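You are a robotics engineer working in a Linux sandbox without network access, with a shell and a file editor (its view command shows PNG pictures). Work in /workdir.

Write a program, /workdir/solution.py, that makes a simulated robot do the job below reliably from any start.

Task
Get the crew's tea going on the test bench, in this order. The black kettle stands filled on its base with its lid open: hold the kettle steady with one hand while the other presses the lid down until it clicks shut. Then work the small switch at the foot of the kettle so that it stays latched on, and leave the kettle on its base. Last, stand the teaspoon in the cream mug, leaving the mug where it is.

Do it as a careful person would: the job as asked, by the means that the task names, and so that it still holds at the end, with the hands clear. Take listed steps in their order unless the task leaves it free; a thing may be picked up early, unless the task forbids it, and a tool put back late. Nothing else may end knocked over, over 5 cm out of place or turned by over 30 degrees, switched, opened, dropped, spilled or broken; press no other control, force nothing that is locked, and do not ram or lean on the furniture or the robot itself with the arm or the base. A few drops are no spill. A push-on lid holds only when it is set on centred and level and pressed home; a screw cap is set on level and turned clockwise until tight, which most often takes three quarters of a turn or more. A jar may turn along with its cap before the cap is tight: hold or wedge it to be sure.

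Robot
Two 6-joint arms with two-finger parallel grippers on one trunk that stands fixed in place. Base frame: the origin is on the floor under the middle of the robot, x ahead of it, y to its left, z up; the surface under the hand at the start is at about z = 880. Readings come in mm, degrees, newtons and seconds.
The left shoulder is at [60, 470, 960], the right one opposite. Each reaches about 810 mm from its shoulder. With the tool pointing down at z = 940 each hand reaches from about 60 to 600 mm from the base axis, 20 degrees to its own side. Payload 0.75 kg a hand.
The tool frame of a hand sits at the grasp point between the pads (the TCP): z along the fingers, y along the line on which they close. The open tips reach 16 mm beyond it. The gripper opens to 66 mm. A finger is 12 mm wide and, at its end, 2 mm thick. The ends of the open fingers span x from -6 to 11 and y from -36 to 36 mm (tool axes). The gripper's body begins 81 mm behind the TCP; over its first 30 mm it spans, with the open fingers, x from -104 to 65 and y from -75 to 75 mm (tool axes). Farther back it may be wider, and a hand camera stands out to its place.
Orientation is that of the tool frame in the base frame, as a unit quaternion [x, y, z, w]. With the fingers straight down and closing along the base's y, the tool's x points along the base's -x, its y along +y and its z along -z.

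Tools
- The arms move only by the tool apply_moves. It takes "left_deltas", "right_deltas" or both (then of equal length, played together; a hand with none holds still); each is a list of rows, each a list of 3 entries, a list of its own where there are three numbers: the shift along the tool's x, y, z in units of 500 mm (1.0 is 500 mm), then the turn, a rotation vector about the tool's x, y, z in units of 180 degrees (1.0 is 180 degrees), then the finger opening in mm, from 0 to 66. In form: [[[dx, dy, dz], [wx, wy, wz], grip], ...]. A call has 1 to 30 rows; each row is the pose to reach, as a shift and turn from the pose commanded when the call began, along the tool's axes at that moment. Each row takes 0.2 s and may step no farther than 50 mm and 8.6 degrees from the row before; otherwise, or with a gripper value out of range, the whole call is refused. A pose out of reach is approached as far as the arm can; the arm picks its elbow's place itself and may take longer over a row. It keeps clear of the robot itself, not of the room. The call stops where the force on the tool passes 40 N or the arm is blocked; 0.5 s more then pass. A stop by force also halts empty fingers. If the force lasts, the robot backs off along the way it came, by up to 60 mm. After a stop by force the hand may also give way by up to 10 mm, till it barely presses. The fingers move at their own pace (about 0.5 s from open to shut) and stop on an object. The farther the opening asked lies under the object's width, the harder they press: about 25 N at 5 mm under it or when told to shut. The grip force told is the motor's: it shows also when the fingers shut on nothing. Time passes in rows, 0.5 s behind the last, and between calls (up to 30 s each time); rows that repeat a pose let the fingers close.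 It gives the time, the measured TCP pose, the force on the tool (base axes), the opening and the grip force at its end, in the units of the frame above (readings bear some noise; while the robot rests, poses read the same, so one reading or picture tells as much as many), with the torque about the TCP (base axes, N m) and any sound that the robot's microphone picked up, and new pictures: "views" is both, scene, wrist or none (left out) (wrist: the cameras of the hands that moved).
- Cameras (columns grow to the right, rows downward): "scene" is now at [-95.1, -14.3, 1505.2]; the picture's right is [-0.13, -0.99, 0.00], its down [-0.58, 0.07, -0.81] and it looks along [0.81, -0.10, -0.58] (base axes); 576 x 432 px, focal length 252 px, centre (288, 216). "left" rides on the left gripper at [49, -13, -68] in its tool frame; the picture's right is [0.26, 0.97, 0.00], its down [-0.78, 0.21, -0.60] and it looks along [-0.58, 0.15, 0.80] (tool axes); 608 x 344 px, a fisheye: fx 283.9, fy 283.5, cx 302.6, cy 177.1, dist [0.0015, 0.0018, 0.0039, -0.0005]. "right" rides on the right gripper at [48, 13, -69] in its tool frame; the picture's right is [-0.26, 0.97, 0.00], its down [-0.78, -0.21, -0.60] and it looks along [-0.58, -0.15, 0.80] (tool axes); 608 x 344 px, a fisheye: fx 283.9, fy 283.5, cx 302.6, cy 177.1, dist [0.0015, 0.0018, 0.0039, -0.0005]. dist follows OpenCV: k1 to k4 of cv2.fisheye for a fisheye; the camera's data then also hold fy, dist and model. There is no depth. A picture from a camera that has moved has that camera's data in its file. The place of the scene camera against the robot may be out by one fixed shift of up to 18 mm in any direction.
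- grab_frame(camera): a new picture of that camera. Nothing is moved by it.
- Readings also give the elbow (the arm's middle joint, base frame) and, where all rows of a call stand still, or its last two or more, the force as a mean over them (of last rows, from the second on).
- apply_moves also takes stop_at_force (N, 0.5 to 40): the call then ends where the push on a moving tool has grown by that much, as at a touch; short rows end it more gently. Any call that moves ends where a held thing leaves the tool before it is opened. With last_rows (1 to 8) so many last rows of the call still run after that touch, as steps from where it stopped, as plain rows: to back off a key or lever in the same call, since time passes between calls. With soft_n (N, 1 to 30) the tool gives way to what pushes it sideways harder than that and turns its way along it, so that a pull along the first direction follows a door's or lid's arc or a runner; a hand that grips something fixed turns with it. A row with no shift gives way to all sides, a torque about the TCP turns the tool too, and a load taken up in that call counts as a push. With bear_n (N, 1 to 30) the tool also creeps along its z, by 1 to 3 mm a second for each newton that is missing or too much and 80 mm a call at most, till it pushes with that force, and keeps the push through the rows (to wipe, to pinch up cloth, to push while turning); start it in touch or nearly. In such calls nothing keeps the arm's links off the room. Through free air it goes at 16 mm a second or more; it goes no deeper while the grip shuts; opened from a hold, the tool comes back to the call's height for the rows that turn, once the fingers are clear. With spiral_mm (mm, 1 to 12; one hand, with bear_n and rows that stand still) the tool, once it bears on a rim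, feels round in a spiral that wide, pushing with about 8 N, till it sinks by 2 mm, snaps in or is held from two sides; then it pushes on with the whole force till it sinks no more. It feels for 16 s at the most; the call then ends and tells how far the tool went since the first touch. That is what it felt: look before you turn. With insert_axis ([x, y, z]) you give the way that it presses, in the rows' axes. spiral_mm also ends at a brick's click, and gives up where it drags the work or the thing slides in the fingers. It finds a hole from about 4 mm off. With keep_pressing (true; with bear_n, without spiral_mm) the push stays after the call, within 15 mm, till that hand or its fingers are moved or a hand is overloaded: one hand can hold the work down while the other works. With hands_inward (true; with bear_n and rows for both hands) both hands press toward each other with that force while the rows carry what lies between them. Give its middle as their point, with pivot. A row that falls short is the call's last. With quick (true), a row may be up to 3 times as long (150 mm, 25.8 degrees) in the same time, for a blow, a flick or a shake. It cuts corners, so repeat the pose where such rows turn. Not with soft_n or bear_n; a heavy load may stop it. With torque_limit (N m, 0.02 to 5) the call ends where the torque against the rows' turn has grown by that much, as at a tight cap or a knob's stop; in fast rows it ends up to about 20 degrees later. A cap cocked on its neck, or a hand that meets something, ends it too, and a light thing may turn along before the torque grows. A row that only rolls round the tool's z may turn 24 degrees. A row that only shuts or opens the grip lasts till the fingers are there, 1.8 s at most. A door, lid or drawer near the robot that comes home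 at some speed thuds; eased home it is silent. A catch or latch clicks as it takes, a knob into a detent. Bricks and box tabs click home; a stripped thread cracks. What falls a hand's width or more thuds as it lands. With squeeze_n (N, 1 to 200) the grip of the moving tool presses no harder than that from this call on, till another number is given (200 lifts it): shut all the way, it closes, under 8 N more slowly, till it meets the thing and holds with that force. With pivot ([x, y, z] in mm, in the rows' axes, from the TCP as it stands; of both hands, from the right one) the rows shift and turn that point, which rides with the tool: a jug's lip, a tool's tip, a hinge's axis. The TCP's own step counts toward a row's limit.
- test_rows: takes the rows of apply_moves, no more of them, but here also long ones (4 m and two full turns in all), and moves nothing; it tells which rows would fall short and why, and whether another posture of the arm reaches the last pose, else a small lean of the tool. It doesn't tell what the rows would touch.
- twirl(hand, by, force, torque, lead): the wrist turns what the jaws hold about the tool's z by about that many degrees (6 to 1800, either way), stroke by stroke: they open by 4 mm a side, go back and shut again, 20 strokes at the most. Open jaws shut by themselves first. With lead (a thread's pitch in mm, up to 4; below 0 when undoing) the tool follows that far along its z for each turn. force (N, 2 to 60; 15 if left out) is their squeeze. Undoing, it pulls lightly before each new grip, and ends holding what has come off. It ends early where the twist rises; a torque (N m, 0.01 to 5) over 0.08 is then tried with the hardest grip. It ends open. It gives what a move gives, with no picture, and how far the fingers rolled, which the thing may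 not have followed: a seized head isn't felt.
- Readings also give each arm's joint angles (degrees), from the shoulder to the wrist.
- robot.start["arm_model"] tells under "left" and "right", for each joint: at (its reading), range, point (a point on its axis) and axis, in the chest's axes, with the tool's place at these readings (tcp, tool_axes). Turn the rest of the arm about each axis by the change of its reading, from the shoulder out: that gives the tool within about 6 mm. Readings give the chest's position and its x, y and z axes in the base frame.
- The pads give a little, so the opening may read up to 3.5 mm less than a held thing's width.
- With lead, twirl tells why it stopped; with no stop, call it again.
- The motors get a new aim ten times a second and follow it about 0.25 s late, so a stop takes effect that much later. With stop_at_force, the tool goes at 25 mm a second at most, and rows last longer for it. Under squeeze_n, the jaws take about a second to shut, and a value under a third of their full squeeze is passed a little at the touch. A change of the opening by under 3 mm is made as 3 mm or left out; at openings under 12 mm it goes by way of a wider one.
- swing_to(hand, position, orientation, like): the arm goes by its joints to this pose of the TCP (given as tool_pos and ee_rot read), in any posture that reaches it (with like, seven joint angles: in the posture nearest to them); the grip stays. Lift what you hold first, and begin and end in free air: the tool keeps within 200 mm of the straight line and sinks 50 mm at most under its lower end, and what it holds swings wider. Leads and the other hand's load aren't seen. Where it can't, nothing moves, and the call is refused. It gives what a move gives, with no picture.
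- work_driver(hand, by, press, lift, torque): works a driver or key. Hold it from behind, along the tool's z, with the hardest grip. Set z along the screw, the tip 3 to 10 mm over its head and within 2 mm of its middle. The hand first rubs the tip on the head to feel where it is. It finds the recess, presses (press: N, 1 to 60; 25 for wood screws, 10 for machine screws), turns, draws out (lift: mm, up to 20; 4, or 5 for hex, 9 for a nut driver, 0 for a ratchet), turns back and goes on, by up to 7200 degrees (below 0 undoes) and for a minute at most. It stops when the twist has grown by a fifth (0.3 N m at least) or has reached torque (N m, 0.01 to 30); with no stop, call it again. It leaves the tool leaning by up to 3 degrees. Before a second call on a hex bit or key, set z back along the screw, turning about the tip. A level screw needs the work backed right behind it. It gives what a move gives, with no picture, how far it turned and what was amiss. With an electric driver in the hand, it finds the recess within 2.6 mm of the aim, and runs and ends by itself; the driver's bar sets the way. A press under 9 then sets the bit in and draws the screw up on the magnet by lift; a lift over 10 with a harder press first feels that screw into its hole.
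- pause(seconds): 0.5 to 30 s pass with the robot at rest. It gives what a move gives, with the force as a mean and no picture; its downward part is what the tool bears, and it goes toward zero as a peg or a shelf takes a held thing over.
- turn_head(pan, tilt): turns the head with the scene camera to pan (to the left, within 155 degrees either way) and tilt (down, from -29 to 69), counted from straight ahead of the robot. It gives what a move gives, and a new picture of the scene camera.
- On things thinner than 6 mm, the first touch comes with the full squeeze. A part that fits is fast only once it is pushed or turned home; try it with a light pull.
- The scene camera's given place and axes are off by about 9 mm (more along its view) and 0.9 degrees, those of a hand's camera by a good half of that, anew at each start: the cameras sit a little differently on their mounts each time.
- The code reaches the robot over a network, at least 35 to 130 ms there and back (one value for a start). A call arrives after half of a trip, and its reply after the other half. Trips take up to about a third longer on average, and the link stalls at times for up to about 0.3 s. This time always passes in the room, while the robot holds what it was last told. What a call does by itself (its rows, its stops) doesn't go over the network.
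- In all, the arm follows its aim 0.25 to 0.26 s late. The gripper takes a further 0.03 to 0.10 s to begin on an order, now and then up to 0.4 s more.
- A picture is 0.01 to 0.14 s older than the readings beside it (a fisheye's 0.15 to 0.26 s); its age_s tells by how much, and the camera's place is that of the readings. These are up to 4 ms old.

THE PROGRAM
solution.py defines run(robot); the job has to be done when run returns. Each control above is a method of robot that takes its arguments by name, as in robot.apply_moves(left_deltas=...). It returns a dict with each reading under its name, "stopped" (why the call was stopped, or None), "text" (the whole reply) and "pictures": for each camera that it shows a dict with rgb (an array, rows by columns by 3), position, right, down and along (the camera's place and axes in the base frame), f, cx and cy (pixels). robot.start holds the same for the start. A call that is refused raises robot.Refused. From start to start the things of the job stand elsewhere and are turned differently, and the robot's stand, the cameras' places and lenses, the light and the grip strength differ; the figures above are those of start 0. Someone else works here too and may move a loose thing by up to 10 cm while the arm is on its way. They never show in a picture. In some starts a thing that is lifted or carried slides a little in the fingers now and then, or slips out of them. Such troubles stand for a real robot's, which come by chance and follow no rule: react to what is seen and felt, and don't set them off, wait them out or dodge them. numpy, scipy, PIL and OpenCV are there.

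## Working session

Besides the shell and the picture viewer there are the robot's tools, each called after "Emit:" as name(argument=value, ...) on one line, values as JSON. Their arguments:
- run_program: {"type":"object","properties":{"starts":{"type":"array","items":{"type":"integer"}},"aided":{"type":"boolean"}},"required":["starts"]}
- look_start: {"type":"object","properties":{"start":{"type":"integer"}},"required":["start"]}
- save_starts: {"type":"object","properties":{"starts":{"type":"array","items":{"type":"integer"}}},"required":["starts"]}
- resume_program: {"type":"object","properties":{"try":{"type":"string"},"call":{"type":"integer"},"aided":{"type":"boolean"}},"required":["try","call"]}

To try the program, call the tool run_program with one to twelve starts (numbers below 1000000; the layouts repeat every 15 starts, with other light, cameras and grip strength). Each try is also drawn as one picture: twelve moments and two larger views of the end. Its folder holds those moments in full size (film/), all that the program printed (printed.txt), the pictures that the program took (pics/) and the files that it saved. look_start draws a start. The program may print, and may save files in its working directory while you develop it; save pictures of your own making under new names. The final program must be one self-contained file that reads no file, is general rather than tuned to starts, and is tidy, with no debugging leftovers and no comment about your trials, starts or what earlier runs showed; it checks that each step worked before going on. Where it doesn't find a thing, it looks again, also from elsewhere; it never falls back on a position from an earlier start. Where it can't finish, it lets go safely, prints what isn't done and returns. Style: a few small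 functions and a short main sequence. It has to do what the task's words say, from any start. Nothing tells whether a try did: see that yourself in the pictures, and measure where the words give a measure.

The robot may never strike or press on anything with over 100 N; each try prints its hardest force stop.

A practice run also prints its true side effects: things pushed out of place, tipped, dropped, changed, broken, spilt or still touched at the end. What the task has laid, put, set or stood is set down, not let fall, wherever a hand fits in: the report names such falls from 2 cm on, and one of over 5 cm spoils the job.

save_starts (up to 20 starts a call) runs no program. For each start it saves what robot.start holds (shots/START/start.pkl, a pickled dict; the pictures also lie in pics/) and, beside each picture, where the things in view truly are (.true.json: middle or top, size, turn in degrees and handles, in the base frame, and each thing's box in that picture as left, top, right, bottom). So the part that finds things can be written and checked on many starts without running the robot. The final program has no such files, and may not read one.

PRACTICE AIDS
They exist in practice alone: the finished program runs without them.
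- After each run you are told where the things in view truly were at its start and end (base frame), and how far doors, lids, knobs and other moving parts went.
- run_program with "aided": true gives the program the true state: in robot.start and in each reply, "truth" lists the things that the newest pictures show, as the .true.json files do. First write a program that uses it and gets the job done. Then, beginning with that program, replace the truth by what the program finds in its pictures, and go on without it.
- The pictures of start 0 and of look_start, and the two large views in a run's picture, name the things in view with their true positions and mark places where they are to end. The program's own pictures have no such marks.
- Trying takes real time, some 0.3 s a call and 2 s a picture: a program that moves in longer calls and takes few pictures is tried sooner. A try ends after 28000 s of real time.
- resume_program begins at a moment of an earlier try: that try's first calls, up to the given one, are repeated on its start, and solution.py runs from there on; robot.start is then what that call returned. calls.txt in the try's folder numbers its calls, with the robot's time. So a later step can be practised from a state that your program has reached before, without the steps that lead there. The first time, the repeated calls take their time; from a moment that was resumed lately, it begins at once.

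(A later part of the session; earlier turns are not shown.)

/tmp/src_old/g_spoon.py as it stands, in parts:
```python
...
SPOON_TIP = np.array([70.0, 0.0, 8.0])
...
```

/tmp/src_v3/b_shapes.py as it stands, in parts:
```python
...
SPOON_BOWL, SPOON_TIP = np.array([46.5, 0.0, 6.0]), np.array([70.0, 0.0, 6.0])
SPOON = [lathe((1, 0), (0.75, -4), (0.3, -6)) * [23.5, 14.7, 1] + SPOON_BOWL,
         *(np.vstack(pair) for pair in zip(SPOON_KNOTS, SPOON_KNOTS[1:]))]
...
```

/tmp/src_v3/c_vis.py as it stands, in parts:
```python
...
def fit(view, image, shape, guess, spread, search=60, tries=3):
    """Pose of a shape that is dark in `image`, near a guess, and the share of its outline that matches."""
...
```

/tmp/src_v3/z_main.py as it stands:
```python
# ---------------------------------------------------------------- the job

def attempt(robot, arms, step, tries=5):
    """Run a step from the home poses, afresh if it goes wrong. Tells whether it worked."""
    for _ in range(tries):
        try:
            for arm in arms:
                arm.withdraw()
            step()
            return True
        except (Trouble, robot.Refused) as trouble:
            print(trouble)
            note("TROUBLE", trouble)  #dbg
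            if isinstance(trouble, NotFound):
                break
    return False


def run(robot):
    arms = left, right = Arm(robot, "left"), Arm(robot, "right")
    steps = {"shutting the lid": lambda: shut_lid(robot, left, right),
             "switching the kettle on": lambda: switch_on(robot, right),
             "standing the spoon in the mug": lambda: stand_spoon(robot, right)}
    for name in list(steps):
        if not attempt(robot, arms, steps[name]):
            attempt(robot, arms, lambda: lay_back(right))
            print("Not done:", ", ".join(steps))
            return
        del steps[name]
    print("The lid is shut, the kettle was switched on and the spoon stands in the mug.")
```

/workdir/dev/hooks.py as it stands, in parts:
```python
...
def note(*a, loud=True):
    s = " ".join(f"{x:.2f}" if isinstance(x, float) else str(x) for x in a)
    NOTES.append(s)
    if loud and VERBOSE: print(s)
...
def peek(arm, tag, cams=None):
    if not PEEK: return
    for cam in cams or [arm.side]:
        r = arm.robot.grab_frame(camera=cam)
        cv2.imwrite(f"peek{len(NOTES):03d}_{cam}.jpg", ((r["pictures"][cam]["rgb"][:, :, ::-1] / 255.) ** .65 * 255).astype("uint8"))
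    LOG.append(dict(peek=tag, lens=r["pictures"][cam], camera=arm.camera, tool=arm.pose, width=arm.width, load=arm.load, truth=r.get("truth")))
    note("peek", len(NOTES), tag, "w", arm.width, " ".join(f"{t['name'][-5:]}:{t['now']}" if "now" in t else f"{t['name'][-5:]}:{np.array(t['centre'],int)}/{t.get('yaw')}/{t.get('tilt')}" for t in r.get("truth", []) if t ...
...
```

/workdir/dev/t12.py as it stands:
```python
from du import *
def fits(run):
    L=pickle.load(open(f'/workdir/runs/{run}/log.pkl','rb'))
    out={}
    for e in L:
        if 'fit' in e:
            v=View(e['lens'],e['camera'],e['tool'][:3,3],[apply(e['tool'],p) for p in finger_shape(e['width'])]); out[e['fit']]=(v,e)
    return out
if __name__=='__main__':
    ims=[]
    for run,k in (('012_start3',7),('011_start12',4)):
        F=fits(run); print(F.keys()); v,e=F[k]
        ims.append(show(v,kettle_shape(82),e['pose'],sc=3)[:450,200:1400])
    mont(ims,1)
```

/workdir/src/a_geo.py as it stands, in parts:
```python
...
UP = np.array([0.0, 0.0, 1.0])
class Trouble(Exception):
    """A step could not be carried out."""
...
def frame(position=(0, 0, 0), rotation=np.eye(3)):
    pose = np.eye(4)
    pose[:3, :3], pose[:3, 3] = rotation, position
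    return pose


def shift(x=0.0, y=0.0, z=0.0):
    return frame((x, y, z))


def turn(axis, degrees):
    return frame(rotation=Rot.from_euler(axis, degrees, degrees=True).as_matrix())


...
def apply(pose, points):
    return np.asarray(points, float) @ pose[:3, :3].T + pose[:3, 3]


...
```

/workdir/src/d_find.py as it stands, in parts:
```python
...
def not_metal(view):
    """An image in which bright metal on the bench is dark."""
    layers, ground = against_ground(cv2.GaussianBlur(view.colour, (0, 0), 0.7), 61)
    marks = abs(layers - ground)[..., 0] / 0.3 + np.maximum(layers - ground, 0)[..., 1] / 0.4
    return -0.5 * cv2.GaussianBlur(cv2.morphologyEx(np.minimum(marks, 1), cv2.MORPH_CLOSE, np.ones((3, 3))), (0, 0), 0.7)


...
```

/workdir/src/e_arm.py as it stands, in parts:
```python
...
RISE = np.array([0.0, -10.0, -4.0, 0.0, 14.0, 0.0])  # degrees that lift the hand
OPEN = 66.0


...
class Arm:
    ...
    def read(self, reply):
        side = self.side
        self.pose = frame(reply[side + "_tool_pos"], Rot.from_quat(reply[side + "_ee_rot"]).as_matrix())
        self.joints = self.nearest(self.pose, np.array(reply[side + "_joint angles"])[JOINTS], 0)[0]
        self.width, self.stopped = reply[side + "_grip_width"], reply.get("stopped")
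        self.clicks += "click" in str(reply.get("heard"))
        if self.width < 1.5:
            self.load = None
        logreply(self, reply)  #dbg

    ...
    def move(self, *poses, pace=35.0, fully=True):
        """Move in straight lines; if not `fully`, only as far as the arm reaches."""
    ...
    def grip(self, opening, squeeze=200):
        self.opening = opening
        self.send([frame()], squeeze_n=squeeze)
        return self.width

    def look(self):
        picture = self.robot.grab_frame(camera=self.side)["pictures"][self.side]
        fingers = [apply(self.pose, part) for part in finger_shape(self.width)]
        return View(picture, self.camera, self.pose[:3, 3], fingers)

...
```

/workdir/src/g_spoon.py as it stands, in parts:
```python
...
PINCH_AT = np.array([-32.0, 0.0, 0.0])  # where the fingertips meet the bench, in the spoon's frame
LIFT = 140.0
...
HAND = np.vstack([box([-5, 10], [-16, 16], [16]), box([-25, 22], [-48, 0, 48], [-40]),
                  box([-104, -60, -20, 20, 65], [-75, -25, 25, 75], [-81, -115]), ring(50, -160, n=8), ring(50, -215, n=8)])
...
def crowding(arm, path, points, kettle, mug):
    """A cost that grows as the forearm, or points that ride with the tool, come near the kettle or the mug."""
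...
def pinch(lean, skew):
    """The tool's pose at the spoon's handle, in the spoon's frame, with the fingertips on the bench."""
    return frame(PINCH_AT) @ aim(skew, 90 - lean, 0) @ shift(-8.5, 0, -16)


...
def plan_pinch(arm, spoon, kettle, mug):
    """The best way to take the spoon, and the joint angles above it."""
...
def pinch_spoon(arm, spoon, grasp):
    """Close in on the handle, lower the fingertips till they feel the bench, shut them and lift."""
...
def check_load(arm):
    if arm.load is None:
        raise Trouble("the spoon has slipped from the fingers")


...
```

```bash
cd /workdir; cat src/g_spoon.py src/z_main.py; cat dev/t30.py; cat dev/hooks.py
```

```text
# ---------------------------------------------------------------- the spoon

PINCH_AT = np.array([-32.0, 0.0, 0.0])  # where the fingertips meet the bench, in the spoon's frame
LIFT = 140.0
OVER_MUG = shift(z=MUG_HEIGHT + 30)
MUG_STATION = shift(-85, 0, 235) @ aim(0, 55, 180)  # from here the mug shows above the fingers
HAND = np.vstack([box([-5, 10], [-16, 16], [16]), box([-25, 22], [-48, 0, 48], [-40]),
                  box([-104, -60, -20, 20, 65], [-75, -25, 25, 75], [-81, -115]), ring(50, -160, n=8), ring(50, -215, n=8)])


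def clearance(points, kettle, mug):
    """Least distance of points from the kettle and from the mug, whichever way its handle stands."""
    posts = [(kettle, 90, 30), (kettle, 75, 245), (kettle @ shift(y=-100), 38, 210), (kettle @ SWITCH @ shift(112), 20, 45),
             (mug, MUG_RADIUS, MUG_HEIGHT), (mug, 72, 80)]
    return min(np.maximum(np.linalg.norm(points[:, :2] - foot[:2, 3], axis=1) - radius, points[:, 2] - BENCH - height).min()
               for foot, radius, height in posts)


def crowding(arm, path, points, kettle, mug):
    """A cost that grows as the forearm, or points that ride with the tool, come near the kettle or the mug."""
    cost = 0
    for joints in path:
        pose, hinges, _ = arm.chain(joints)
        forearm = np.linspace(hinges[2], apply(pose, [0, 0, -200]), 6) - 60 * UP
        cost += max(0, 35 - clearance(np.vstack([apply(pose, points), forearm]), kettle, mug)) ** 2 / 6
    return cost


def pinch(lean, skew):
    """The tool's pose at the spoon's handle, in the spoon's frame, with the fingertips on the bench."""
    return frame(PINCH_AT) @ aim(skew, 90 - lean, 0) @ shift(-8.5, 0, -16)


def standing(heading, load):
    """The tool's pose, in the mug's frame, that stands the spoon on the mug's floor."""
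    spoon = turn("z", heading + 180) @ shift(5, 0, MUG_FLOOR + 2) @ turn("y", 78) @ frame(-SPOON_TIP)
    return spoon @ np.linalg.inv(load)


def plan_pinch(arm, spoon, kettle, mug):
    """The best way to take the spoon, and the joint angles above it."""
    plans = []
    for lean in (10, 20, 0, 30):
        for skew, roll in ((0, 100), (0, -100), (14, 100), (-14, -100), (14, -100), (-14, 100)):
            pose = spoon @ pinch(lean, skew)
            poses = [pose @ shift(z=-150), pose @ shift(z=-60), pose, shift(z=LIFT) @ pose]
            path = arm.solve(poses, arm.home + [45, 30, 0, 0, -30, roll], margin=8)
            if len(path) == len(poses) and min(joints[4] for joints in path) > 12:
                plans.append((crowding(arm, path, HAND, kettle, mug) + abs(lean - 14) + 5 * abs(skew), pinch(lean, skew), path[0]))
                note("", lean, skew, roll, round(plans[-1][0]), loud=False)  #dbg
    if not plans:
        raise Trouble("the spoon lies out of reach")
    return min(plans, key=lambda plan: plan[0])[1:]


def plan_standing(arm, kettle, mug):
    """The best heading for standing the spoon in the mug, and the joint angles from which to see the mug."""
    plans, points = [], np.vstack([HAND, apply(arm.load, SPOON_TIP)])
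    for heading in range(-30, 151, 15):
        pose = mug @ standing(heading, arm.load)
        poses = [mug @ turn("z", heading) @ MUG_STATION, OVER_MUG @ pose, pose]
        for roll in (130, -130):
            path = arm.solve(poses, arm.home + [30, 30, 0, 0.4 * roll, -50, roll], margin=8)
            if len(path) == len(poses) and min(joints[4] for joints in path) > 20:
                cost = crowding(arm, path, HAND[10:], kettle, mug)
                cost += crowding(arm, arched(arm.joints, path[0]), points, kettle, mug)
                plans.append((cost + abs(path[0] - arm.joints).sum() / 10 + abs(heading - 75) / 3, heading, path[0]))
    if not plans:
        raise Trouble("the mug stands out of reach")
    note("standing plans", sorted((round(p[0]), p[1]) for p in plans)[:4])  #dbg
    return min(plans, key=lambda plan: plan[0])[1:]


def measure_spoon(arm, view, guess, search):
    spoon, match = fit(view, not_metal(view), SPOON, guess, [10, 10, 1.5, 4, 2, 2, 2], search)
    notefit(arm, view, SPOON, guess, spoon, match)  #dbg
    if match < 0.42:
        raise Trouble("the hand's camera does not show the spoon where it should be")
    spoon = levelled(spoon, PINCH_AT)
    return shift(z=BENCH - spoon[2, 3]) @ spoon


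def search_spoon(arm, guess):
    """The spoon's pose by the hand's camera, even if it has been moved."""
    view = arm.look()
    rough, match = spot_spoon(view, guess[:2, 3], (160, 160))
    note("  rough", float(match), apply(rough, PINCH_AT))  #dbg
    if match < 0.35:
        raise Trouble("the hand's camera does not show the spoon")
    return measure_spoon(arm, view, rough, 12)


def pinch_spoon(arm, spoon, grasp):
    """Close in on the handle, lower the fingertips till they feel the bench, shut them and lift."""
    arm.reach(spoon @ grasp @ shift(z=-55), within=8)
    spoon = measure_spoon(arm, arm.look(), spoon, 36)
    arm.opening = 38
    arm.reach(shift(z=13) @ spoon @ grasp, pace=18, within=6)
    peek(arm, "low")  #dbg
    pose = measure_spoon(arm, arm.look(), spoon, 24) @ grasp
    arm.opening = 24
    arm.move(shift(z=6) @ pose, pace=5)
    pressed = arm.press([shift(z=z) @ pose for z in range(2, -24, -4)], lambda lag: lag > 3)
    if pressed is None:
        raise Trouble("the bench was not felt")
    arm.send([np.linalg.inv(pressed) @ arm.pose] * 2)
    notemove(arm, pose)  #dbg
    peek(arm, "touched")  #dbg
    if not 3 < arm.grip(0) < 12:
        note("width", arm.width)  #dbg
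        raise Trouble("the spoon is not between the fingers")
    arm.load, arm.taken_from = np.linalg.inv(grasp), arm.joints
    peek(arm, "pinched")  #dbg
    arm.move(shift(z=LIFT) @ arm.pose, pace=20)
    peek(arm, "lifted")  #dbg
    check_load(arm)


def take_spoon(arm, spoon, kettle, mug):
    """Pick the spoon up, anew if it is moved, missed or lost."""
    arm.back_off()
    for _ in range(5):
        grasp, above = plan_pinch(arm, spoon, kettle, mug)
        arm.opening = OPEN
        arm.follow(arched(arm.joints, above))
        planned, spoon = spoon, search_spoon(arm, spoon)
        distance, angle = gap(planned, spoon)
        if distance > 45 or angle > 15:
            note("AGAIN moved", distance, angle)  #dbg
            continue
        try:
            return pinch_spoon(arm, spoon, grasp)
        except Trouble as trouble:
            if arm.load is not None:
                raise
            print(trouble)
            note("AGAIN", trouble)  #dbg
            arm.grip(38)
            arm.move(spoon @ grasp @ shift(z=-120), fully=False)
    raise Trouble("the spoon could not be picked up")


def lay_back(arm):
    """Put a held spoon down where it was taken."""
    if arm.load is not None:
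        place = arm.chain(arm.taken_from)[0]
        arm.follow(arched(arm.joints, arm.nearest(shift(z=LIFT) @ place, arm.taken_from, 1)[0]))
        arm.move(shift(z=6) @ place, pace=14)
        arm.grip(34)
        arm.load = None


def check_load(arm):
    if arm.load is None:
        raise Trouble("the spoon has slipped from the fingers")


def measure_load(arm, view):
    """How the spoon has swung in the fingers: through the gap between them, its bowl is a glittering patch."""
    check_load(arm)
    glitter = np.minimum(abs(cv2.Laplacian(cv2.GaussianBlur(view.colour[..., 1], (0, 0), 1), cv2.CV_32F)) / 0.04, 1)
    side = np.sign(apply(np.linalg.inv(arm.pose @ arm.load), view.eye)[1])
    strips = SPOON_BOWL + box([-16, -8, 0, 8, 16, 36, 42, 48], -side * np.arange(-3, 19, 1.5), [0]).reshape(8, -1, 3)

    def match(load):
        seen = np.nan_to_num(view.sample(glitter, apply(arm.pose @ load, strips) - view.eye))
        on_bowl, past_tip = seen[:5].mean(0), seen[5:].mean(0)
        return np.convolve(on_bowl - past_tip, np.full(5, 0.2), "valid").max()

    loads = [arm.load @ frame(PINCH_AT) @ turn("y", pitch) @ frame(-PINCH_AT) for pitch in range(-15, 31)]
    load, score = best_of((load, match(load) - gap(load, arm.load)[1] / 100) for load in loads)
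    note("load", float(score), [l is load for l in loads].index(True) - 15)  #dbg
    return load if score > 0.6 else arm.load


def measure_mug(arm, view, guess):
    mug, match = fit(view, view.not_cream, MUG, guess, [20, 20, 15, 0.01, 2, 2, 2])
    notefit(arm, view, MUG, guess, mug, match)  #dbg
    if match < 0.6:
        raise Trouble("the hand's camera does not show the mug where it should be")
    return levelled(mug, MUG_HEIGHT * UP)


def mug_below(view, mug, spoon):
    """Whether the mug's colour shows past the fingers and the spoon, where its mouth should be."""
    mouth = apply(mug, lathe(*((radius, MUG_HEIGHT) for radius in range(4, 48, 2)))) - view.eye
    for part in view.hiders + [apply(spoon, part) for part in SPOON]:
        mouth = mouth[(unit(mouth) @ cone(part - view.eye)[1].T).max(1) > 0]
    yellow = cv2.GaussianBlur(view.colour[..., 1] - view.colour[..., 2], (0, 0), 1.5)
    seen = view.sample(yellow - np.median(yellow), mouth)
    note("below", int(np.isfinite(seen).sum()), float(np.sum(seen > 0.07) / max(1, np.isfinite(seen).sum())))  #dbg
    return np.sum(seen > 0.07) >= 0.03 * np.isfinite(seen).sum()


def spoon_shows(view, mug):
    """Whether a thin line crosses the mug's far inside wall."""
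    away = np.degrees(np.arctan2(*(mug[:3, 3] - view.eye)[1::-1]))
    wall = [ring(MUG_RADIUS - 4, z, n=200)[60:141] for z in range(62, 88, 3)]
    shade = view.sample(view.colour[..., 1], apply(frame(mug[:3, 3]) @ turn("z", away - 180), wall) - view.eye)
    lines = np.nan_to_num(abs(2 * shade[:, 4:-4] - shade[:, :-8] - shade[:, 8:]))
    note("shows", float(np.median(lines.max(1))))  #dbg
    return np.median(lines.max(1)) > 0.16


def carry_over_mug(arm, kettle, mug):
    """Bring the spoon upright over the mug. Gives the mug, and the tool's pose for standing the spoon in it."""
    heading, joints = plan_standing(arm, kettle, mug)
    arm.follow(arched(arm.joints, joints))
    mug = measure_mug(arm, arm.look(), mug)
    arm.reach(mug @ turn("z", heading) @ MUG_STATION, within=8)
    view = arm.look()
    mug = measure_mug(arm, view, mug)
    peek(arm, "sighted")  #dbg
    pose = mug @ standing(heading, measure_load(arm, view))
    arm.reach(OVER_MUG @ pose, within=4)
    peek(arm, "over mug")  #dbg
    check_load(arm)
    if not mug_below(arm.look(), mug, arm.pose @ arm.load):
        raise Trouble("the mug is no longer under the spoon")
    return mug, pose


def stand_spoon(head, arm):
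    kettle, mug = head.find("kettle"), head.find("mug")
    if arm.load is None:
        take_spoon(arm, head.find("spoon"), kettle, mug)
    mug, pose = carry_over_mug(arm, kettle, mug)
    arm.move(pose, pace=12)
    peek(arm, "in mug")  #dbg
    arm.grip(30)
    arm.load = None
    peek(arm, "released")  #dbg
    arm.move(shift(z=50) @ arm.pose @ shift(z=-75), pace=18, fully=False)
    arm.grip(OPEN)
    peek(arm, "end")  #dbg
    view = arm.look()
    if not spoon_shows(view, measure_mug(arm, view, mug)):
        raise Trouble("the spoon does not show in the mug")
    arm.move(arm.pose @ shift(z=-80), fully=False)


# ---------------------------------------------------------------- the job

def attempt(head, step):
    """Run a step, and afresh with new pictures if it goes wrong. Tells whether it worked."""
    for _ in range(5):
        try:
            step()
            return True
        except (Trouble, head.robot.Refused) as trouble:
            print(trouble)
            note("TROUBLE", trouble)  #dbg
            head.forget()
            if isinstance(trouble, NotFound):
                break
    return False


def give_up(left, right):
    left.go_home()
    right.go_home()
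    lay_back(right)
    right.go_home()


def run(robot):
    left, right = Arm(robot, "left"), Arm(robot, "right")
    head = Head(robot, (left, right))
    steps = {"shutting the lid": lambda: shut_lid(head, left, right),
             "switching the kettle on": lambda: switch_on(head, right),
             "standing the spoon in the mug": lambda: stand_spoon(head, right)}
    for name in list(steps):
        if not attempt(head, steps[name]):
            attempt(head, lambda: give_up(left, right))
            print("Not done:", ", ".join(steps))
            return
        del steps[name]
    print("The lid is shut, the kettle was switched on and the spoon stands in the mug.")


from t19 import *
d=shot(0)[0]; A=Arm(Fake(0),'right')
def campose(p): return frame(p['position'],Rot.from_matrix(np.c_[p['right'],p['down'],p['along']]).as_matrix())
L=pickle.load(open('/workdir/runs/019_start40/log.pkl','rb')); e=[e for e in L if e.get('peek')=='touched'][0]
mount=np.linalg.inv(e['tool'])@campose(e['lens']); cam=e['camera']
def on_side(way):
    return frame(PINCH_AT + 7.4*UP) @ turn("y", -5.3) @ turn("x", 90*way) @ turn("y", 9.4) @ frame(-PINCH_AT - 4.5*UP)
fs=sorted(glob.glob('/workdir/runs/020_start40/pics/*right.png')); ims=[]
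idx=[5,6,18,19,24,25,30,31,36,37,38,57,58,73,74,75]
for i in idx:
    p=loadpic(fs[i]); tool=campose(p)@np.linalg.inv(mount)
    v=View(p,cam,tool[:3,3],[apply(tool,q) for q in finger_shape(2)]); r=[]; im=None
    img=not_metal(v)
    for way in (1,-1):
        g=tool@np.linalg.inv(pinch(30,0))@on_side(way)
        s,sh=fit(v,img,SPOON[1:3],g,[1,1,1,.5,.5,.5,.5],6,1); r.append(round(float(sh),2)); im=show(v,SPOON,g,im=im,col=(0,255,0) if way>0 else (0,0,255))
    print(i,r,end='; '); ims.append(im[:,220:380])
mont(ims,8,sc=.9)


import pickle, traceback
np.set_printoptions(precision=1, suppress=True, linewidth=200)
LOG, NOTES, FITS = [], [], [0]
VERBOSE = False
def note(*a, loud=True):
    s = " ".join(f"{x:.2f}" if isinstance(x, float) else str(x) for x in a)
    NOTES.append(s)
    if loud and VERBOSE: print(s)
def logreply(arm, r):
    LOG.append({k: v for k, v in r.items() if k not in ("pictures", "text", "arm_model")})
    arm.last = r
    if r.get("heard") or r.get("stopped"): note("  !!", arm.side, r.get("clock"), r.get("heard"), r.get("stopped"))
def notemove(arm, pose):
    note("   mv", arm.side[0], "t", arm.last.get("clock"), arm.pose[:3, 3], "err", (arm.pose - pose)[:3, 3], round(gap(arm.pose, pose)[1], 1), "f", np.array(arm.last[arm.side + "_contact_force"]), "w", arm.width, "q", arm.joints.round(0), loud=False)
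def draw(view, shape, pose, im=None, col=(0, 255, 0)):
    if im is None: im = ((view.lens["rgb"][:, :, ::-1] / 255.) ** .65 * 255).astype("uint8")
    u, v = view.pixels(outline(view, shape, pose)[0] - view.eye)
    for a, b in zip(u, v):
        if np.isfinite(a): cv2.circle(im, (int(a + .5), int(b + .5)), 1, col, -1)
    return im
def notefit(arm, view, shape, guess, pose, match):
    FITS[0] += 1
    tilt = np.degrees(Rot.from_matrix(pose[:3, :3]).as_rotvec())
    note("fit", FITS[0], arm.side[0], pose[:3, 3], tilt, "moved at tcp", apply(pose @ np.linalg.inv(guess), view.pivot) - view.pivot, round(match, 2))
    cv2.imwrite(f"fit{FITS[0]:02d}.jpg", draw(view, shape, pose))
    LOG.append(dict(fit=FITS[0], lens=view.lens, camera=arm.camera, tool=arm.pose, width=arm.width, guess=guess, pose=pose))
def peek(arm, tag, cams=None):
    if not PEEK: return
    for cam in cams or [arm.side]:
        r = arm.robot.grab_frame(camera=cam)
        cv2.imwrite(f"peek{len(NOTES):03d}_{cam}.jpg", ((r["pictures"][cam]["rgb"][:, :, ::-1] / 255.) ** .65 * 255).astype("uint8"))
    LOG.append(dict(peek=tag, lens=r["pictures"][cam], camera=arm.camera, tool=arm.pose, width=arm.width, load=arm.load, truth=r.get("truth")))
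    note("peek", len(NOTES), tag, "w", arm.width, " ".join(f"{t['name'][-5:]}:{t['now']}" if "now" in t else f"{t['name'][-5:]}:{np.array(t['centre'],int)}/{t.get('yaw')}/{t.get('tilt')}" for t in r.get("truth", []) if t["name"] in ("kettle", "kettle lid", "kettle switch", "teaspoon", "mug")))
PEEK = False
_send = Arm.send
_run = run
def run(robot):
    try: _run(robot)
    except Exception: note(traceback.format_exc()); print(traceback.format_exc()[-600:])
    open("notes.txt", "w").write("\n".join(NOTES) + "\n"); pickle.dump(LOG, open("log.pkl", "wb"))
```

```bash
cd /workdir/dev; cat t29.py; echo ----; cat t19.py; echo ----; cat rep.py; ls ../runs | tail -30
```

```text
from t19 import *
A=Arm(Fake(0),'right')
for s in range(15):
    d,T=shot(s); k=T['kettle']['centre']; kettle=shift(k[0],k[1]+31,BENCH); mug=frame(mugc(T['mug'])); t=T['teaspoon']
    spoon=shift(t['centre'][0],t['centre'][1],BENCH)@turn('z',t['yaw']); o=[]
    for lean in (0,10,20,30,38):
        r=[]
        for skew in (0,14,-14):
            best=None
            for roll in (100,-100):
                pose = spoon @ pinch(lean, skew); poses = [pose @ shift(z=-150), pose @ shift(z=-60), pose, shift(z=LIFT) @ pose]
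                path=A.solve(poses, A.home + [45, 30, 0, 0, -30, roll], margin=8)
                if len(path)==4 and min(j[4] for j in path)>12: best=min(clearance(apply(p,HAND),kettle,mug) for p in poses)
            r.append('-' if best is None else str(int(best)))
        o.append('/'.join(r))
    g,_=plan_pinch(A,spoon,kettle,mug)
    print(s,t['yaw'],*o,'chosen',round(np.degrees(np.arccos(-g[2,2]))),round(np.degrees(np.arcsin(g[0,1]))))
----
from t12 import *
def peeks(run):
    L=pickle.load(open(f'/workdir/runs/{run}/log.pkl','rb')); out={}; last=None
    for e in L:
        if 'fit' in e: last=e
        if 'peek' in e:
            v=View(e['lens'],e['camera'],e['tool'][:3,3],[apply(e['tool'],p) for p in finger_shape(e['width'])]); e['lastfit']=last; e['T']={t['name']:t for t in e['truth'] or []}; out[e['peek']]=(v,e)
    return out
if __name__=='__main__':
    ims=[]
    for run in ['014_start3']+[f'015_start{s}' for s in (16,22,23,19,27,17)]:
        v,e=peeks(run)['over mug']; hid=v.hiders; v.hiders=[]
        im=show(v,MUG,levelled(e['lastfit']['pose'],95*UP),sc=2,col=(0,0,255))
        for h in hid: im=show(v,[h],frame(),sc=2,im=im,col=(255,128,0))
        im=show(v,SPOON,e['tool']@e['load'],sc=2,im=im)
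        ims.append(im[:,480:900])
    mont(ims,4,sc=.8)
----
from t19 import *
# one line per run: troubles, timing, errors
for run in sys.argv[1:]:
    N=open(f'/workdir/runs/{run}/notes.txt').read().split('\n')
    clicks=[l.split()[2] for l in N if '!!' in l and 'click' in l]
    end=[l for l in N if l.startswith('   mv')][-1].split()[3]
    g=lambda k:[' '.join(l.split()[1:]) for l in N if l.startswith(k)]
    o=[run,'clicks',*clicks,'end',end,'lamp',*g('lamp'),'slant',*g('slant'),'load',*g('load'),'below',*g('below'),'shows',*g('shows'),'minfit',min(float(l.split()[-1]) for l in N if l.startswith('fit'))]
    o+=['rough',*[l.split()[1] for l in N if l.startswith('  rough')],'spoon',*[l.split()[-1] for l in N if l.startswith('survey spoon')]]
    try:
        P=peeks(run)
        for tag in ('over mug','in mug'):
            e=P[tag][1]; t=e['T']['teaspoon']; a,ti=np.radians([t['yaw'],t['tilt']])
            o+=[tag,(np.array(t['centre'])+70*np.array([np.cos(a)*np.cos(ti),np.sin(a)*np.cos(ti),-np.sin(ti)])-mugc(e['T']['mug'])).round().astype(int)]
        o+=['w',P['lifted'][1]['width'],P['in mug'][1]['width']]
    except Exception as x: pass
    print(*o)
    for l in N:
        if l.startswith(('TROUBLE','AGAIN','Traceback')) or ('!!' in l and not l.endswith('click None')): print('     ',l[:200])
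010_start1
010_start14
010_start3
011_start12
011_start3
012_start3
013_start1
013_start3
013_start7
013_start8
014_start3
015_start16
015_start17
015_start19
015_start22
015_start23
015_start27
016_start3
017_start35
018_start30
018_start36
018_start39
018_start40
018_start41
018_start43
018_start44
019_start36
019_start40
019_start41
020_start40
```

```bash
cd /workdir && python3 - <<'E'
import re
p='src/g_spoon.py'; s=open(p).read()
s=s.replace('''LIFT = 140.0
''','''LIFT = 140.0
FLAT = 4.0  # at a smaller opening the handle is held by its faces rather than its edges
''')
s=s.replace('''def standing(heading, load):''','''def swung(aside, down):
    """The spoon, in its own frame, swung about the pinch."""
    return frame(PINCH_AT) @ turn("z", aside) @ turn("y", down) @ frame(-PINCH_AT)


def standing(heading, load):''')
s=s.replace('''    for lean in (10, 20, 0, 30):
''','''    for lean in (10, 20, 0, 30, 37):
''')
s=s.replace('''                plans.append((crowding(arm, path, HAND, kettle, mug) + abs(lean - 14) + 5 * abs(skew), pinch(lean, skew), path[0]))
''','''                cost = crowding(arm, path, HAND, kettle, mug) + abs(lean - 14) + 20 * abs(skew)
                plans.append((cost, lean, skew, path[0]))
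''')
s=s.replace('''    """The best way to take the spoon, and the joint angles above it."""''','''    """The best lean and skew for taking the spoon, and the joint angles above it."""''')
s=s.replace('''def pinch_spoon(arm, spoon, grasp):
    """Close in on the handle, lower the fingertips till they feel the bench, shut them and lift."""
''','''def pinch_spoon(arm, spoon, grasp):
    """Close in on the handle, lower the fingertips till they feel the bench, and shut them."""
''')
s=s.replace('''    if not 3 < arm.grip(0) < 12:
        note("width", arm.width)  #dbg
        raise Trouble("the spoon is not between the fingers")
    arm.load, arm.taken_from = np.linalg.inv(grasp), arm.joints
    peek(arm, "pinched")  #dbg
    arm.move(shift(z=LIFT) @ arm.pose, pace=20)
    peek(arm, "lifted")  #dbg
    check_load(arm)
''','''    if not EMPTY < arm.grip(0) < 12:
        note("width", arm.width)  #dbg
        raise Trouble("the spoon is not between the fingers")


def lift_spoon(arm, load):
    """Lift the spoon. If the fingers have rolled it on its side, its bowl points aside: see which way."""
    arm.load, arm.taken_from = load, arm.joints
    peek(arm, "pinched")  #dbg
    arm.move(shift(z=LIFT) @ arm.pose, pace=20)
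    peek(arm, "lifted")  #dbg
    check_load(arm)
    if arm.width < FLAT:
        view = arm.look()

        def match(way):
            rolled = frame(PINCH_AT + 7.4 * UP) @ turn("y", -5.3) @ turn("x", 90 * way) @ turn("y", 9.4)
            guess = arm.pose @ load @ rolled @ frame(-PINCH_AT - 4.5 * UP)
            return fit(view, not_metal(view), SPOON[1:3], guess, [1, 1, 1, 0.5, 0.5, 0.5, 0.5], 6, 1)[1]

        arm.load = load @ swung(8.6 * max((1, -1), key=match), -6)
        note("FLAT", float(match(1)), float(match(-1)))  #dbg
''')
s=s.replace('''        grasp, above = plan_pinch(arm, spoon, kettle, mug)
''','''        lean, skew, above = plan_pinch(arm, spoon, kettle, mug)
        note("pinch", lean, skew)  #dbg
''')
s=s.replace('''            return pinch_spoon(arm, spoon, grasp)
''','''            pinch_spoon(arm, spoon, pinch(lean, skew))
            return lift_spoon(arm, np.linalg.inv(pinch(lean, 0)))
''')
s=s.replace('''            arm.move(spoon @ grasp @ shift(z=-120), fully=False)
''','''            arm.move(spoon @ pinch(lean, skew) @ shift(z=-120), fully=False)
''')
s=s.replace('''    check_load(arm)
    glitter =''','''    check_load(arm)
    if arm.width < FLAT:
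        return arm.load
    glitter =''')
s=s.replace('''    loads = [arm.load @ frame(PINCH_AT) @ turn("y", pitch) @ frame(-PINCH_AT) for pitch in range(-15, 31)]''','''    loads = [arm.load @ swung(0, down) for down in range(-15, 31)]''')
open(p,'w').write(s)
p='src/e_arm.py'; s=open(p).read()
s=s.replace('OPEN = 66.0\n','OPEN, EMPTY = 66.0, 0.7  # finger openings\n').replace('if self.width < 1.5:','if self.width < EMPTY:')
open(p,'w').write(s)
E
dev/build.sh peek; cd dev; sed -i 's/g,_=plan_pinch(A,spoon,kettle,mug)/g=plan_pinch(A,spoon,kettle,mug)/; s/round(np.degrees(np.arccos(-g\[2,2\]))),round(np.degrees(np.arcsin(g\[0,1\])))/g[:2]/; s/(0,10,20,30,38)/(0,10,20,30,37)/' t29.py; python3 t29.py; python3 - <<'E'
from t19 import *
for way in (1,-1):
    r=frame(PINCH_AT + 7.4*UP) @ turn("y", -5.3) @ turn("x", 90*way) @ turn("y", 9.4) @ frame(-PINCH_AT - 4.5*UP)
    print(way, apply(r,SPOON_TIP), apply(swung(8.6*way,-6),SPOON_TIP), apply(r,SPOON_BOWL), apply(swung(8.6*way,-6),SPOON_BOWL))
E
```

```text
991 solution.py
0 -23.0 17/17/17 20/15/20 20/20/20 27/18/20 29/17/20 chosen (37, 0)
1 59.0 8/13/17 26/23/35 47/38/49 60/57/60 65/65/- chosen (20, 0)
2 -34.0 17/17/17 35/35/35 49/49/49 67/61/61 84/79/68 chosen (10, 0)
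3 -64.0 17/29/17 35/48/35 45/55/49 38/54/- 27/54/- chosen (10, 0)
4 -70.0 9/13/5 5/12/5 7/7/-8 -1/11/- -1/12/- chosen (0, 0)
5 112.0 27/17/32 27/11/31 26/11/31 27/12/34 26/12/37 chosen (10, 0)
6 89.0 17/17/8 5/5/15 -3/-8/17 -4/-20/15 -4/-24/15 chosen (0, 0)
7 -160.0 14/4/18 -/-/- -/-/- -/-/- -/-/- chosen (0, 0)
8 -111.0 17/17/- 14/15/- 1/-14/- -/-/- -/-/- chosen (0, 0)
9 86.0 9/7/6 11/5/6 7/-1/7 3/-1/10 9/-9/13 chosen (10, 0)
10 1.0 -16/-24/-5 -26/-14/-3 -12/4/-5 9/27/0 26/44/12 chosen (37, 0)
11 2.0 -5/6/-10 13/24/1 34/45/19 57/60/41 66/68/53 chosen (20, 0)
12 -62.0 71/71/70 64/73/44 64/72/35 56/62/32 46/58/24 chosen (10, 0)
13 -73.0 19/17/27 13/27/0 13/31/-11 -/26/- -/-/- chosen (0, 0)
14 92.0 7/4/5 5/5/5 -8/-8/-8 -24/-24/-20 -35/-36/-25 chosen (10, 0)
1 [68.4 15.2 16.7] [67.7 15.1 16.6] [45.4 11.3 14.6] [44.6 11.6 14.2]
-1 [ 68.4 -15.2  16.7] [ 67.7 -15.1  16.6] [ 45.4 -11.3  14.6] [ 44.6 -11.6  14.2]
```

Emit:
run_program(starts=[45,40,58,36], aided=true)

```text
start 45: the program ran to its end; ended at 159 s after 94 calls; force stops 0; side effects: none; picture: runs/021_start45/film.png
truly, at the start (base frame, mm): kettle middle [420.0, 69.0, 994.0], turned -90.0 degrees; kettle lid middle [421.0, 47.0, 1152.0], turned to 81.7 degrees (shut 0.0, open 82.0); kettle switch middle [323.0, 45.0, 918.0], turned to 0.0 degrees (shut 0.0, open 14.0); teaspoon middle [413.0, -152.0, 887.0], turned -23.0 degrees; mug middle [367.0, -311.0, 927.0], turned -53.0 degrees; heat gun middle [599.0, 414.0, 908.0], turned -90.0 degrees; lid middle [660.0, -630.0, 1023.0], turned -90.0 degrees; chain link middle [614.0, -431.0, 890.0], turned to 0.0 degrees (shut -50.0, open 50.0); chain link middle [617.0, -415.0, 890.0], turned to -0.0 degrees (shut -50.0, open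 50.0); chain offcut middle [622.0, -392.0, 890.0], turned -101.0 degrees; piston middle [560.0, 700.0, 902.0], turned -90.0 degrees; chain link middle [626.0, -369.0, 890.0], turned to -0.0 degrees (shut -50.0, open 50.0); brake fluid bottle middle [660.0, -630.0, 954.0], turned -90.0 degrees
truly, at the end (base frame, mm): kettle middle [417.0, 70.0, 994.0], turned -90.0 degrees; kettle lid middle [418.0, 98.0, 1095.0], turned to -0.0 degrees (shut 0.0, open 82.0); kettle switch middle [322.0, 47.0, 909.0], turned to 14.0 degrees (shut 0.0, open 14.0); teaspoon middle [356.0, -270.0, 954.0], turned -100.0 degrees; mug middle [367.0, -311.0, 927.0], turned -53.0 degrees; heat gun trigger middle [578.0, 444.0, 907.0], slid to -0.0 (shut 0.0, open 4.0); heat gun middle [599.0, 414.0, 908.0], turned -90.0 degrees; lid middle [660.0, -630.0, 1023.0], turned -90.0 degrees; chain link middle [614.0, -431.0, 890.0], turned to 0.0 degrees (shut -50.0, open 50.0); chain link middle [617.0, -415.0, 890.0], turned to -0.0 degrees (shut -50.0, open 50.0); chain offcut middle [622.0, -392.0, 890.0], turned -101.0 degrees; piston middle [560.0, 700.0, 902.0], turned -90.0 degrees; chain link middle [626.0, -369.0, 890.0], turned to -0.0 degrees (shut -50.0, open 50.0); brake fluid bottle middle [660.0, -630.0, 954.0], turned -90.0 degrees
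truly, parts that move: kettle lid turns from 0 (shut) to 82 (open) degrees: 81.7 at the start, -0 to 81.8 on the way, -0 at the end; kettle switch turns from 0 (shut) to 14 (open) degrees: 0 at the start, 0 to 14 on the way, 14 at the end; chain link turns from -50 (shut) to 50 (open) degrees: 0 at the start, 0 to 0 on the way, 0 at the end; chain link turns from -50 (shut) to 50 (open) degrees: -0 at the start, -0 to -0 on the way, -0 at the end; chain link turns from -50 (shut) to 50 (open) degrees: -0 at the start, -0 to -0 on the way, -0 at the end; chain link turns from -50 (shut) to 50 (open) degrees: -0 at the start, -0 to -0 on the way, -0 at the end; heat gun trigger slides from 0 (shut) to 4 (open) mm: -0 at the start, -0 to -0 on the way, -0 at the end; chain link turns from -50 (shut) to 50 (open) degrees: -0 at the start, -0 to -0 on the way, -0 at the end
the right hand was stopped: stopped in row 16 (right hand): the held thing left the tool; the commanded pose is now the measured one
the spoon was not found
Not done: standing the spoon in the mug

start 40: the program ran to its end; ended at 138 s after 91 calls; force stops 0; side effects: none; picture: runs/021_start40/film.png
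truly, at the start (base frame, mm): kettle middle [370.0, 69.0, 994.0], turned -90.0 degrees; kettle lid middle [371.0, 47.0, 1152.0], turned to 81.7 degrees (shut 0.0, open 82.0); kettle switch middle [273.0, 45.0, 918.0], turned to 0.0 degrees (shut 0.0, open 14.0); teaspoon middle [309.0, -88.0, 887.0], turned 1.0 degrees; mug middle [391.0, -272.0, 927.0], turned -77.0 degrees; heat gun trigger middle [528.0, 444.0, 907.0], slid to -0.0 (shut 0.0, open 4.0); heat gun middle [549.0, 414.0, 908.0], turned -90.0 degrees; lid middle [610.0, -630.0, 1023.0], turned -90.0 degrees; chain link middle [564.0, -431.0, 890.0], turned to 0.0 degrees (shut -50.0, open 50.0); chain link middle [567.0, -415.0, 890.0], turned to -0.0 degrees (shut -50.0, open 50.0); chain offcut middle [572.0, -392.0, 890.0], turned -101.0 degrees; chain link middle [576.0, -369.0, 890.0], turned to -0.0 degrees (shut -50.0, open 50.0); piston middle [510.0, 700.0, 902.0], turned -90.0 degrees; brake fluid bottle middle [610.0, -630.0, 954.0], turned -90.0 degrees; fairing fastener middle [540.0, -264.0, 886.0], turned -62.0 degrees; tool battery pack middle [580.0, 290.0, 911.0], turned -86.0 degrees
truly, at the end (base frame, mm): kettle middle [375.0, 70.0, 994.0], turned -92.0 degrees; kettle lid middle [376.0, 98.0, 1095.0], turned to -0.0 degrees (shut 0.0, open 82.0); kettle switch middle [278.0, 50.0, 909.0], turned to 14.0 degrees (shut 0.0, open 14.0); teaspoon middle [401.0, -236.0, 952.0], turned -117.0 degrees; mug middle [391.0, -272.0, 927.0], turned -77.0 degrees; heat gun trigger middle [528.0, 444.0, 907.0], slid to -0.0 (shut 0.0, open 4.0); fairing fastener middle [540.0, -264.0, 886.0], turned -62.0 degrees; heat gun middle [549.0, 414.0, 908.0], turned -90.0 degrees; chain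 offcut middle [572.0, -392.0, 890.0], turned -101.0 degrees; chain link middle [576.0, -369.0, 890.0], turned to -0.0 degrees (shut -50.0, open 50.0); chain link middle [564.0, -431.0, 890.0], turned to 0.0 degrees (shut -50.0, open 50.0); fairing fastener middle [600.0, -252.0, 886.0], turned -76.0 degrees; chain link middle [635.0, -369.0, 890.0], turned to 0.0 degrees (shut -50.0, open 50.0); chain offcut middle [639.0, -392.0, 890.0], turned -81.0 degrees; lid middle [610.0, -630.0, 1023.0], turned -90.0 degrees; chain link middle [645.0, -431.0, 890.0], turned to -0.0 degrees (shut -50.0, open 50.0)
truly, parts that move: kettle lid turns from 0 (shut) to 82 (open) degrees: 81.7 at the start, -0 to 82 on the way, -0 at the end; kettle switch turns from 0 (shut) to 14 (open) degrees: 0 at the start, 0 to 14 on the way, 14 at the end; heat gun trigger slides from 0 (shut) to 4 (open) mm: -0 at the start, -0 to -0 on the way, -0 at the end; chain link turns from -50 (shut) to 50 (open) degrees: 0 at the start, 0 to 0 on the way, 0 at the end; chain link turns from -50 (shut) to 50 (open) degrees: -0 at the start, -0 to -0 on the way, -0 at the end; chain link turns from -50 (shut) to 50 (open) degrees: -0 at the start, -0 to -0 on the way, -0 at the end; chain link turns from -50 (shut) to 50 (open) degrees: -0 at the start, -0 to -0 on the way, -0 at the end; chain link turns from -50 (shut) to 50 (open) degrees: 0 at the start, 0 to 0 on the way, 0 at the end
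The lid is shut, the kettle was switched on and the spoon stands in the mug.

start 58: the program ran to its end; ended at 236 s after 138 calls; force stops 0; side effects: none; picture: runs/021_start58/film.png
truly, at the start (base frame, mm): kettle middle [370.0, 69.0, 994.0], turned -90.0 degrees; kettle lid middle [371.0, 47.0, 1152.0], turned to 81.7 degrees (shut 0.0, open 82.0); kettle switch middle [273.0, 45.0, 918.0], turned to 0.0 degrees (shut 0.0, open 14.0); teaspoon middle [284.0, -153.0, 887.0], turned -73.0 degrees; mug middle [448.0, -145.0, 927.0], turned -92.0 degrees; heat gun trigger middle [528.0, 444.0, 907.0], slid to -0.0 (shut 0.0, open 4.0); heat gun middle [549.0, 414.0, 908.0], turned -90.0 degrees; lid middle [610.0, -630.0, 1023.0], turned -90.0 degrees; chain link middle [564.0, -431.0, 890.0], turned to 0.0 degrees (shut -50.0, open 50.0); chain link middle [567.0, -415.0, 890.0], turned to -0.0 degrees (shut -50.0, open 50.0); chain offcut middle [572.0, -392.0, 890.0], turned -101.0 degrees; chain link middle [576.0, -369.0, 890.0], turned to -0.0 degrees (shut -50.0, open 50.0); piston middle [510.0, 700.0, 902.0], turned -90.0 degrees; brake fluid bottle middle [610.0, -630.0, 954.0], turned -90.0 degrees; tool battery pack middle [580.0, 290.0, 911.0], turned -86.0 degrees; fairing fastener middle [540.0, -264.0, 886.0], turned -62.0 degrees
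truly, at the end (base frame, mm): kettle middle [369.0, 68.0, 994.0], turned -88.0 degrees; kettle lid middle [369.0, 96.0, 1095.0], turned to -0.0 degrees (shut 0.0, open 82.0); kettle switch middle [273.0, 41.0, 918.0], turned to -0.0 degrees (shut 0.0, open 14.0); teaspoon middle [278.0, -137.0, 887.0], turned -72.0 degrees; mug middle [448.0, -145.0, 927.0], turned -92.0 degrees; heat gun trigger middle [528.0, 444.0, 907.0], slid to -0.0 (shut 0.0, open 4.0); heat gun middle [549.0, 414.0, 908.0], turned -90.0 degrees; lid middle [610.0, -630.0, 1023.0], turned -90.0 degrees; chain link middle [564.0, -431.0, 890.0], turned to 0.0 degrees (shut -50.0, open 50.0); chain link middle [567.0, -415.0, 890.0], turned to -0.0 degrees (shut -50.0, open 50.0); chain offcut middle [572.0, -392.0, 890.0], turned -101.0 degrees; chain link middle [576.0, -369.0, 890.0], turned to -0.0 degrees (shut -50.0, open 50.0); piston middle [510.0, 700.0, 902.0], turned -90.0 degrees; brake fluid bottle middle [610.0, -630.0, 954.0], turned -90.0 degrees; tool battery pack middle [580.0, 290.0, 911.0], turned -86.0 degrees; fairing fastener middle [540.0, -264.0, 886.0], turned -62.0 degrees
truly, parts that move: kettle lid turns from 0 (shut) to 82 (open) degrees: 81.7 at the start, -0 to 81.8 on the way, -0 at the end; kettle switch turns from 0 (shut) to 14 (open) degrees: 0 at the start, 0 to 14 on the way, -0 at the end; heat gun trigger slides from 0 (shut) to 4 (open) mm: -0 at the start, -0 to -0 on the way, -0 at the end; chain link turns from -50 (shut) to 50 (open) degrees: 0 at the start, 0 to 0 on the way, 0 at the end; chain link turns from -50 (shut) to 50 (open) degrees: -0 at the start, -0 to -0 on the way, -0 at the end; chain link turns from -50 (shut) to 50 (open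) degrees: -0 at the start, -0 to -0 on the way, -0 at the end; chain link turns from -50 (shut) to 50 (open) degrees: -0 at the start, -0 to -0 on the way, 0 at the end; rivet press lever turns from 0 (shut) to 80 (open) degrees: -0 at the start, -0 to -0 on the way, -0 at the end
the mug is no longer under the spoon
the mug is no longer under the spoon
the mug is no longer under the spoon
the mug is no longer under the spoon
the mug is no longer under the spoon
Not done: standing the spoon in the mug

start 36: the program ran to its end; ended at 140 s after 90 calls; force stops 0; side effects: none; picture: runs/021_start36/film.png
truly, at the start (base frame, mm): kettle middle [420.0, 119.0, 994.0], turned -90.0 degrees; kettle lid middle [421.0, 97.0, 1152.0], turned to 81.7 degrees (shut 0.0, open 82.0); kettle switch middle [323.0, 95.0, 918.0], turned to 0.0 degrees (shut 0.0, open 14.0); teaspoon middle [273.0, -15.0, 887.0], turned 89.0 degrees; mug middle [413.0, -130.0, 927.0], turned 90.0 degrees; heat gun middle [599.0, 464.0, 908.0], turned -90.0 degrees; lid middle [660.0, -580.0, 1023.0], turned -90.0 degrees; chain link middle [614.0, -381.0, 890.0], turned to 0.0 degrees (shut -50.0, open 50.0); workshop rag middle [550.0, -690.0, 883.0], its own corners [[470.0, -629.0, 881.0], [470.0, -635.0, 883.0], [473.0, -635.0, 884.0], [477.0, -630.0, 886.0]], 27% lying open; chain link middle [617.0, -365.0, 890.0], turned to -0.0 degrees (shut -50.0, open 50.0); brake fluid bottle middle [660.0, -580.0, 954.0], turned -90.0 degrees; tool battery pack middle [630.0, 340.0, 911.0], turned -86.0 degrees; kettle base middle [420.0, 150.0, 891.0], turned -90.0 degrees; chain offcut middle [622.0, -342.0, 890.0], turned -101.0 degrees; chain link middle [626.0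, -319.0, 890.0], turned to -0.0 degrees (shut -50.0, open 50.0)
truly, at the end (base frame, mm): kettle middle [421.0, 120.0, 994.0], turned -90.0 degrees; kettle lid middle [422.0, 148.0, 1095.0], turned to -0.0 degrees (shut 0.0, open 82.0); kettle switch middle [325.0, 97.0, 909.0], turned to 14.0 degrees (shut 0.0, open 14.0); teaspoon middle [402.0, -119.0, 955.0], turned -111.0 degrees; mug middle [409.0, -128.0, 927.0], turned 90.0 degrees; fairing fastener middle [590.0, -214.0, 886.0], turned -62.0 degrees; chain link middle [626.0, -319.0, 890.0], turned to -0.0 degrees (shut -50.0, open 50.0); chain offcut middle [622.0, -342.0, 890.0], turned -101.0 degrees; fairing fastener middle [650.0, -202.0, 886.0], turned -76.0 degrees; heat gun trigger middle [578.0, 494.0, 907.0], slid to -0.0 (shut 0.0, open 4.0); chain link middle [685.0, -319.0, 890.0], turned to 0.0 degrees (shut -50.0, open 50.0); heat gun middle [599.0, 464.0, 908.0], turned -90.0 degrees; ride height shim middle [545.0, 10.0, 883.0], turned -90.0 degrees; chain offcut middle [689.0, -342.0, 890.0], turned -81.0 degrees; used brake pad middle [621.0, -30.0, 883.0], turned -102.0 degrees; chain link middle [695.0, -381.0, 890.0], turned to -0.0 degrees (shut -50.0, open 50.0)
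truly, parts that move: kettle lid turns from 0 (shut) to 82 (open) degrees: 81.7 at the start, -0 to 81.9 on the way, -0 at the end; kettle switch turns from 0 (shut) to 14 (open) degrees: 0 at the start, 0 to 14 on the way, 14 at the end; chain link turns from -50 (shut) to 50 (open) degrees: 0 at the start, 0 to 0 on the way, 0 at the end; chain link turns from -50 (shut) to 50 (open) degrees: -0 at the start, -0 to -0 on the way, -0 at the end; chain link turns from -50 (shut) to 50 (open) degrees: -0 at the start, -0 to -0 on the way, -0 at the end; chain link turns from -50 (shut) to 50 (open) degrees: -0 at the start, -0 to -0 on the way, -0 at the end; heat gun trigger slides from 0 (shut) to 4 (open) mm: -0 at the start, -0 to -0 on the way, -0 at the end; chain link turns from -50 (shut) to 50 (open) degrees: 0 at the start, 0 to 0 on the way, 0 at the end
The lid is shut, the kettle was switched on and the spoon stands in the mug.
```

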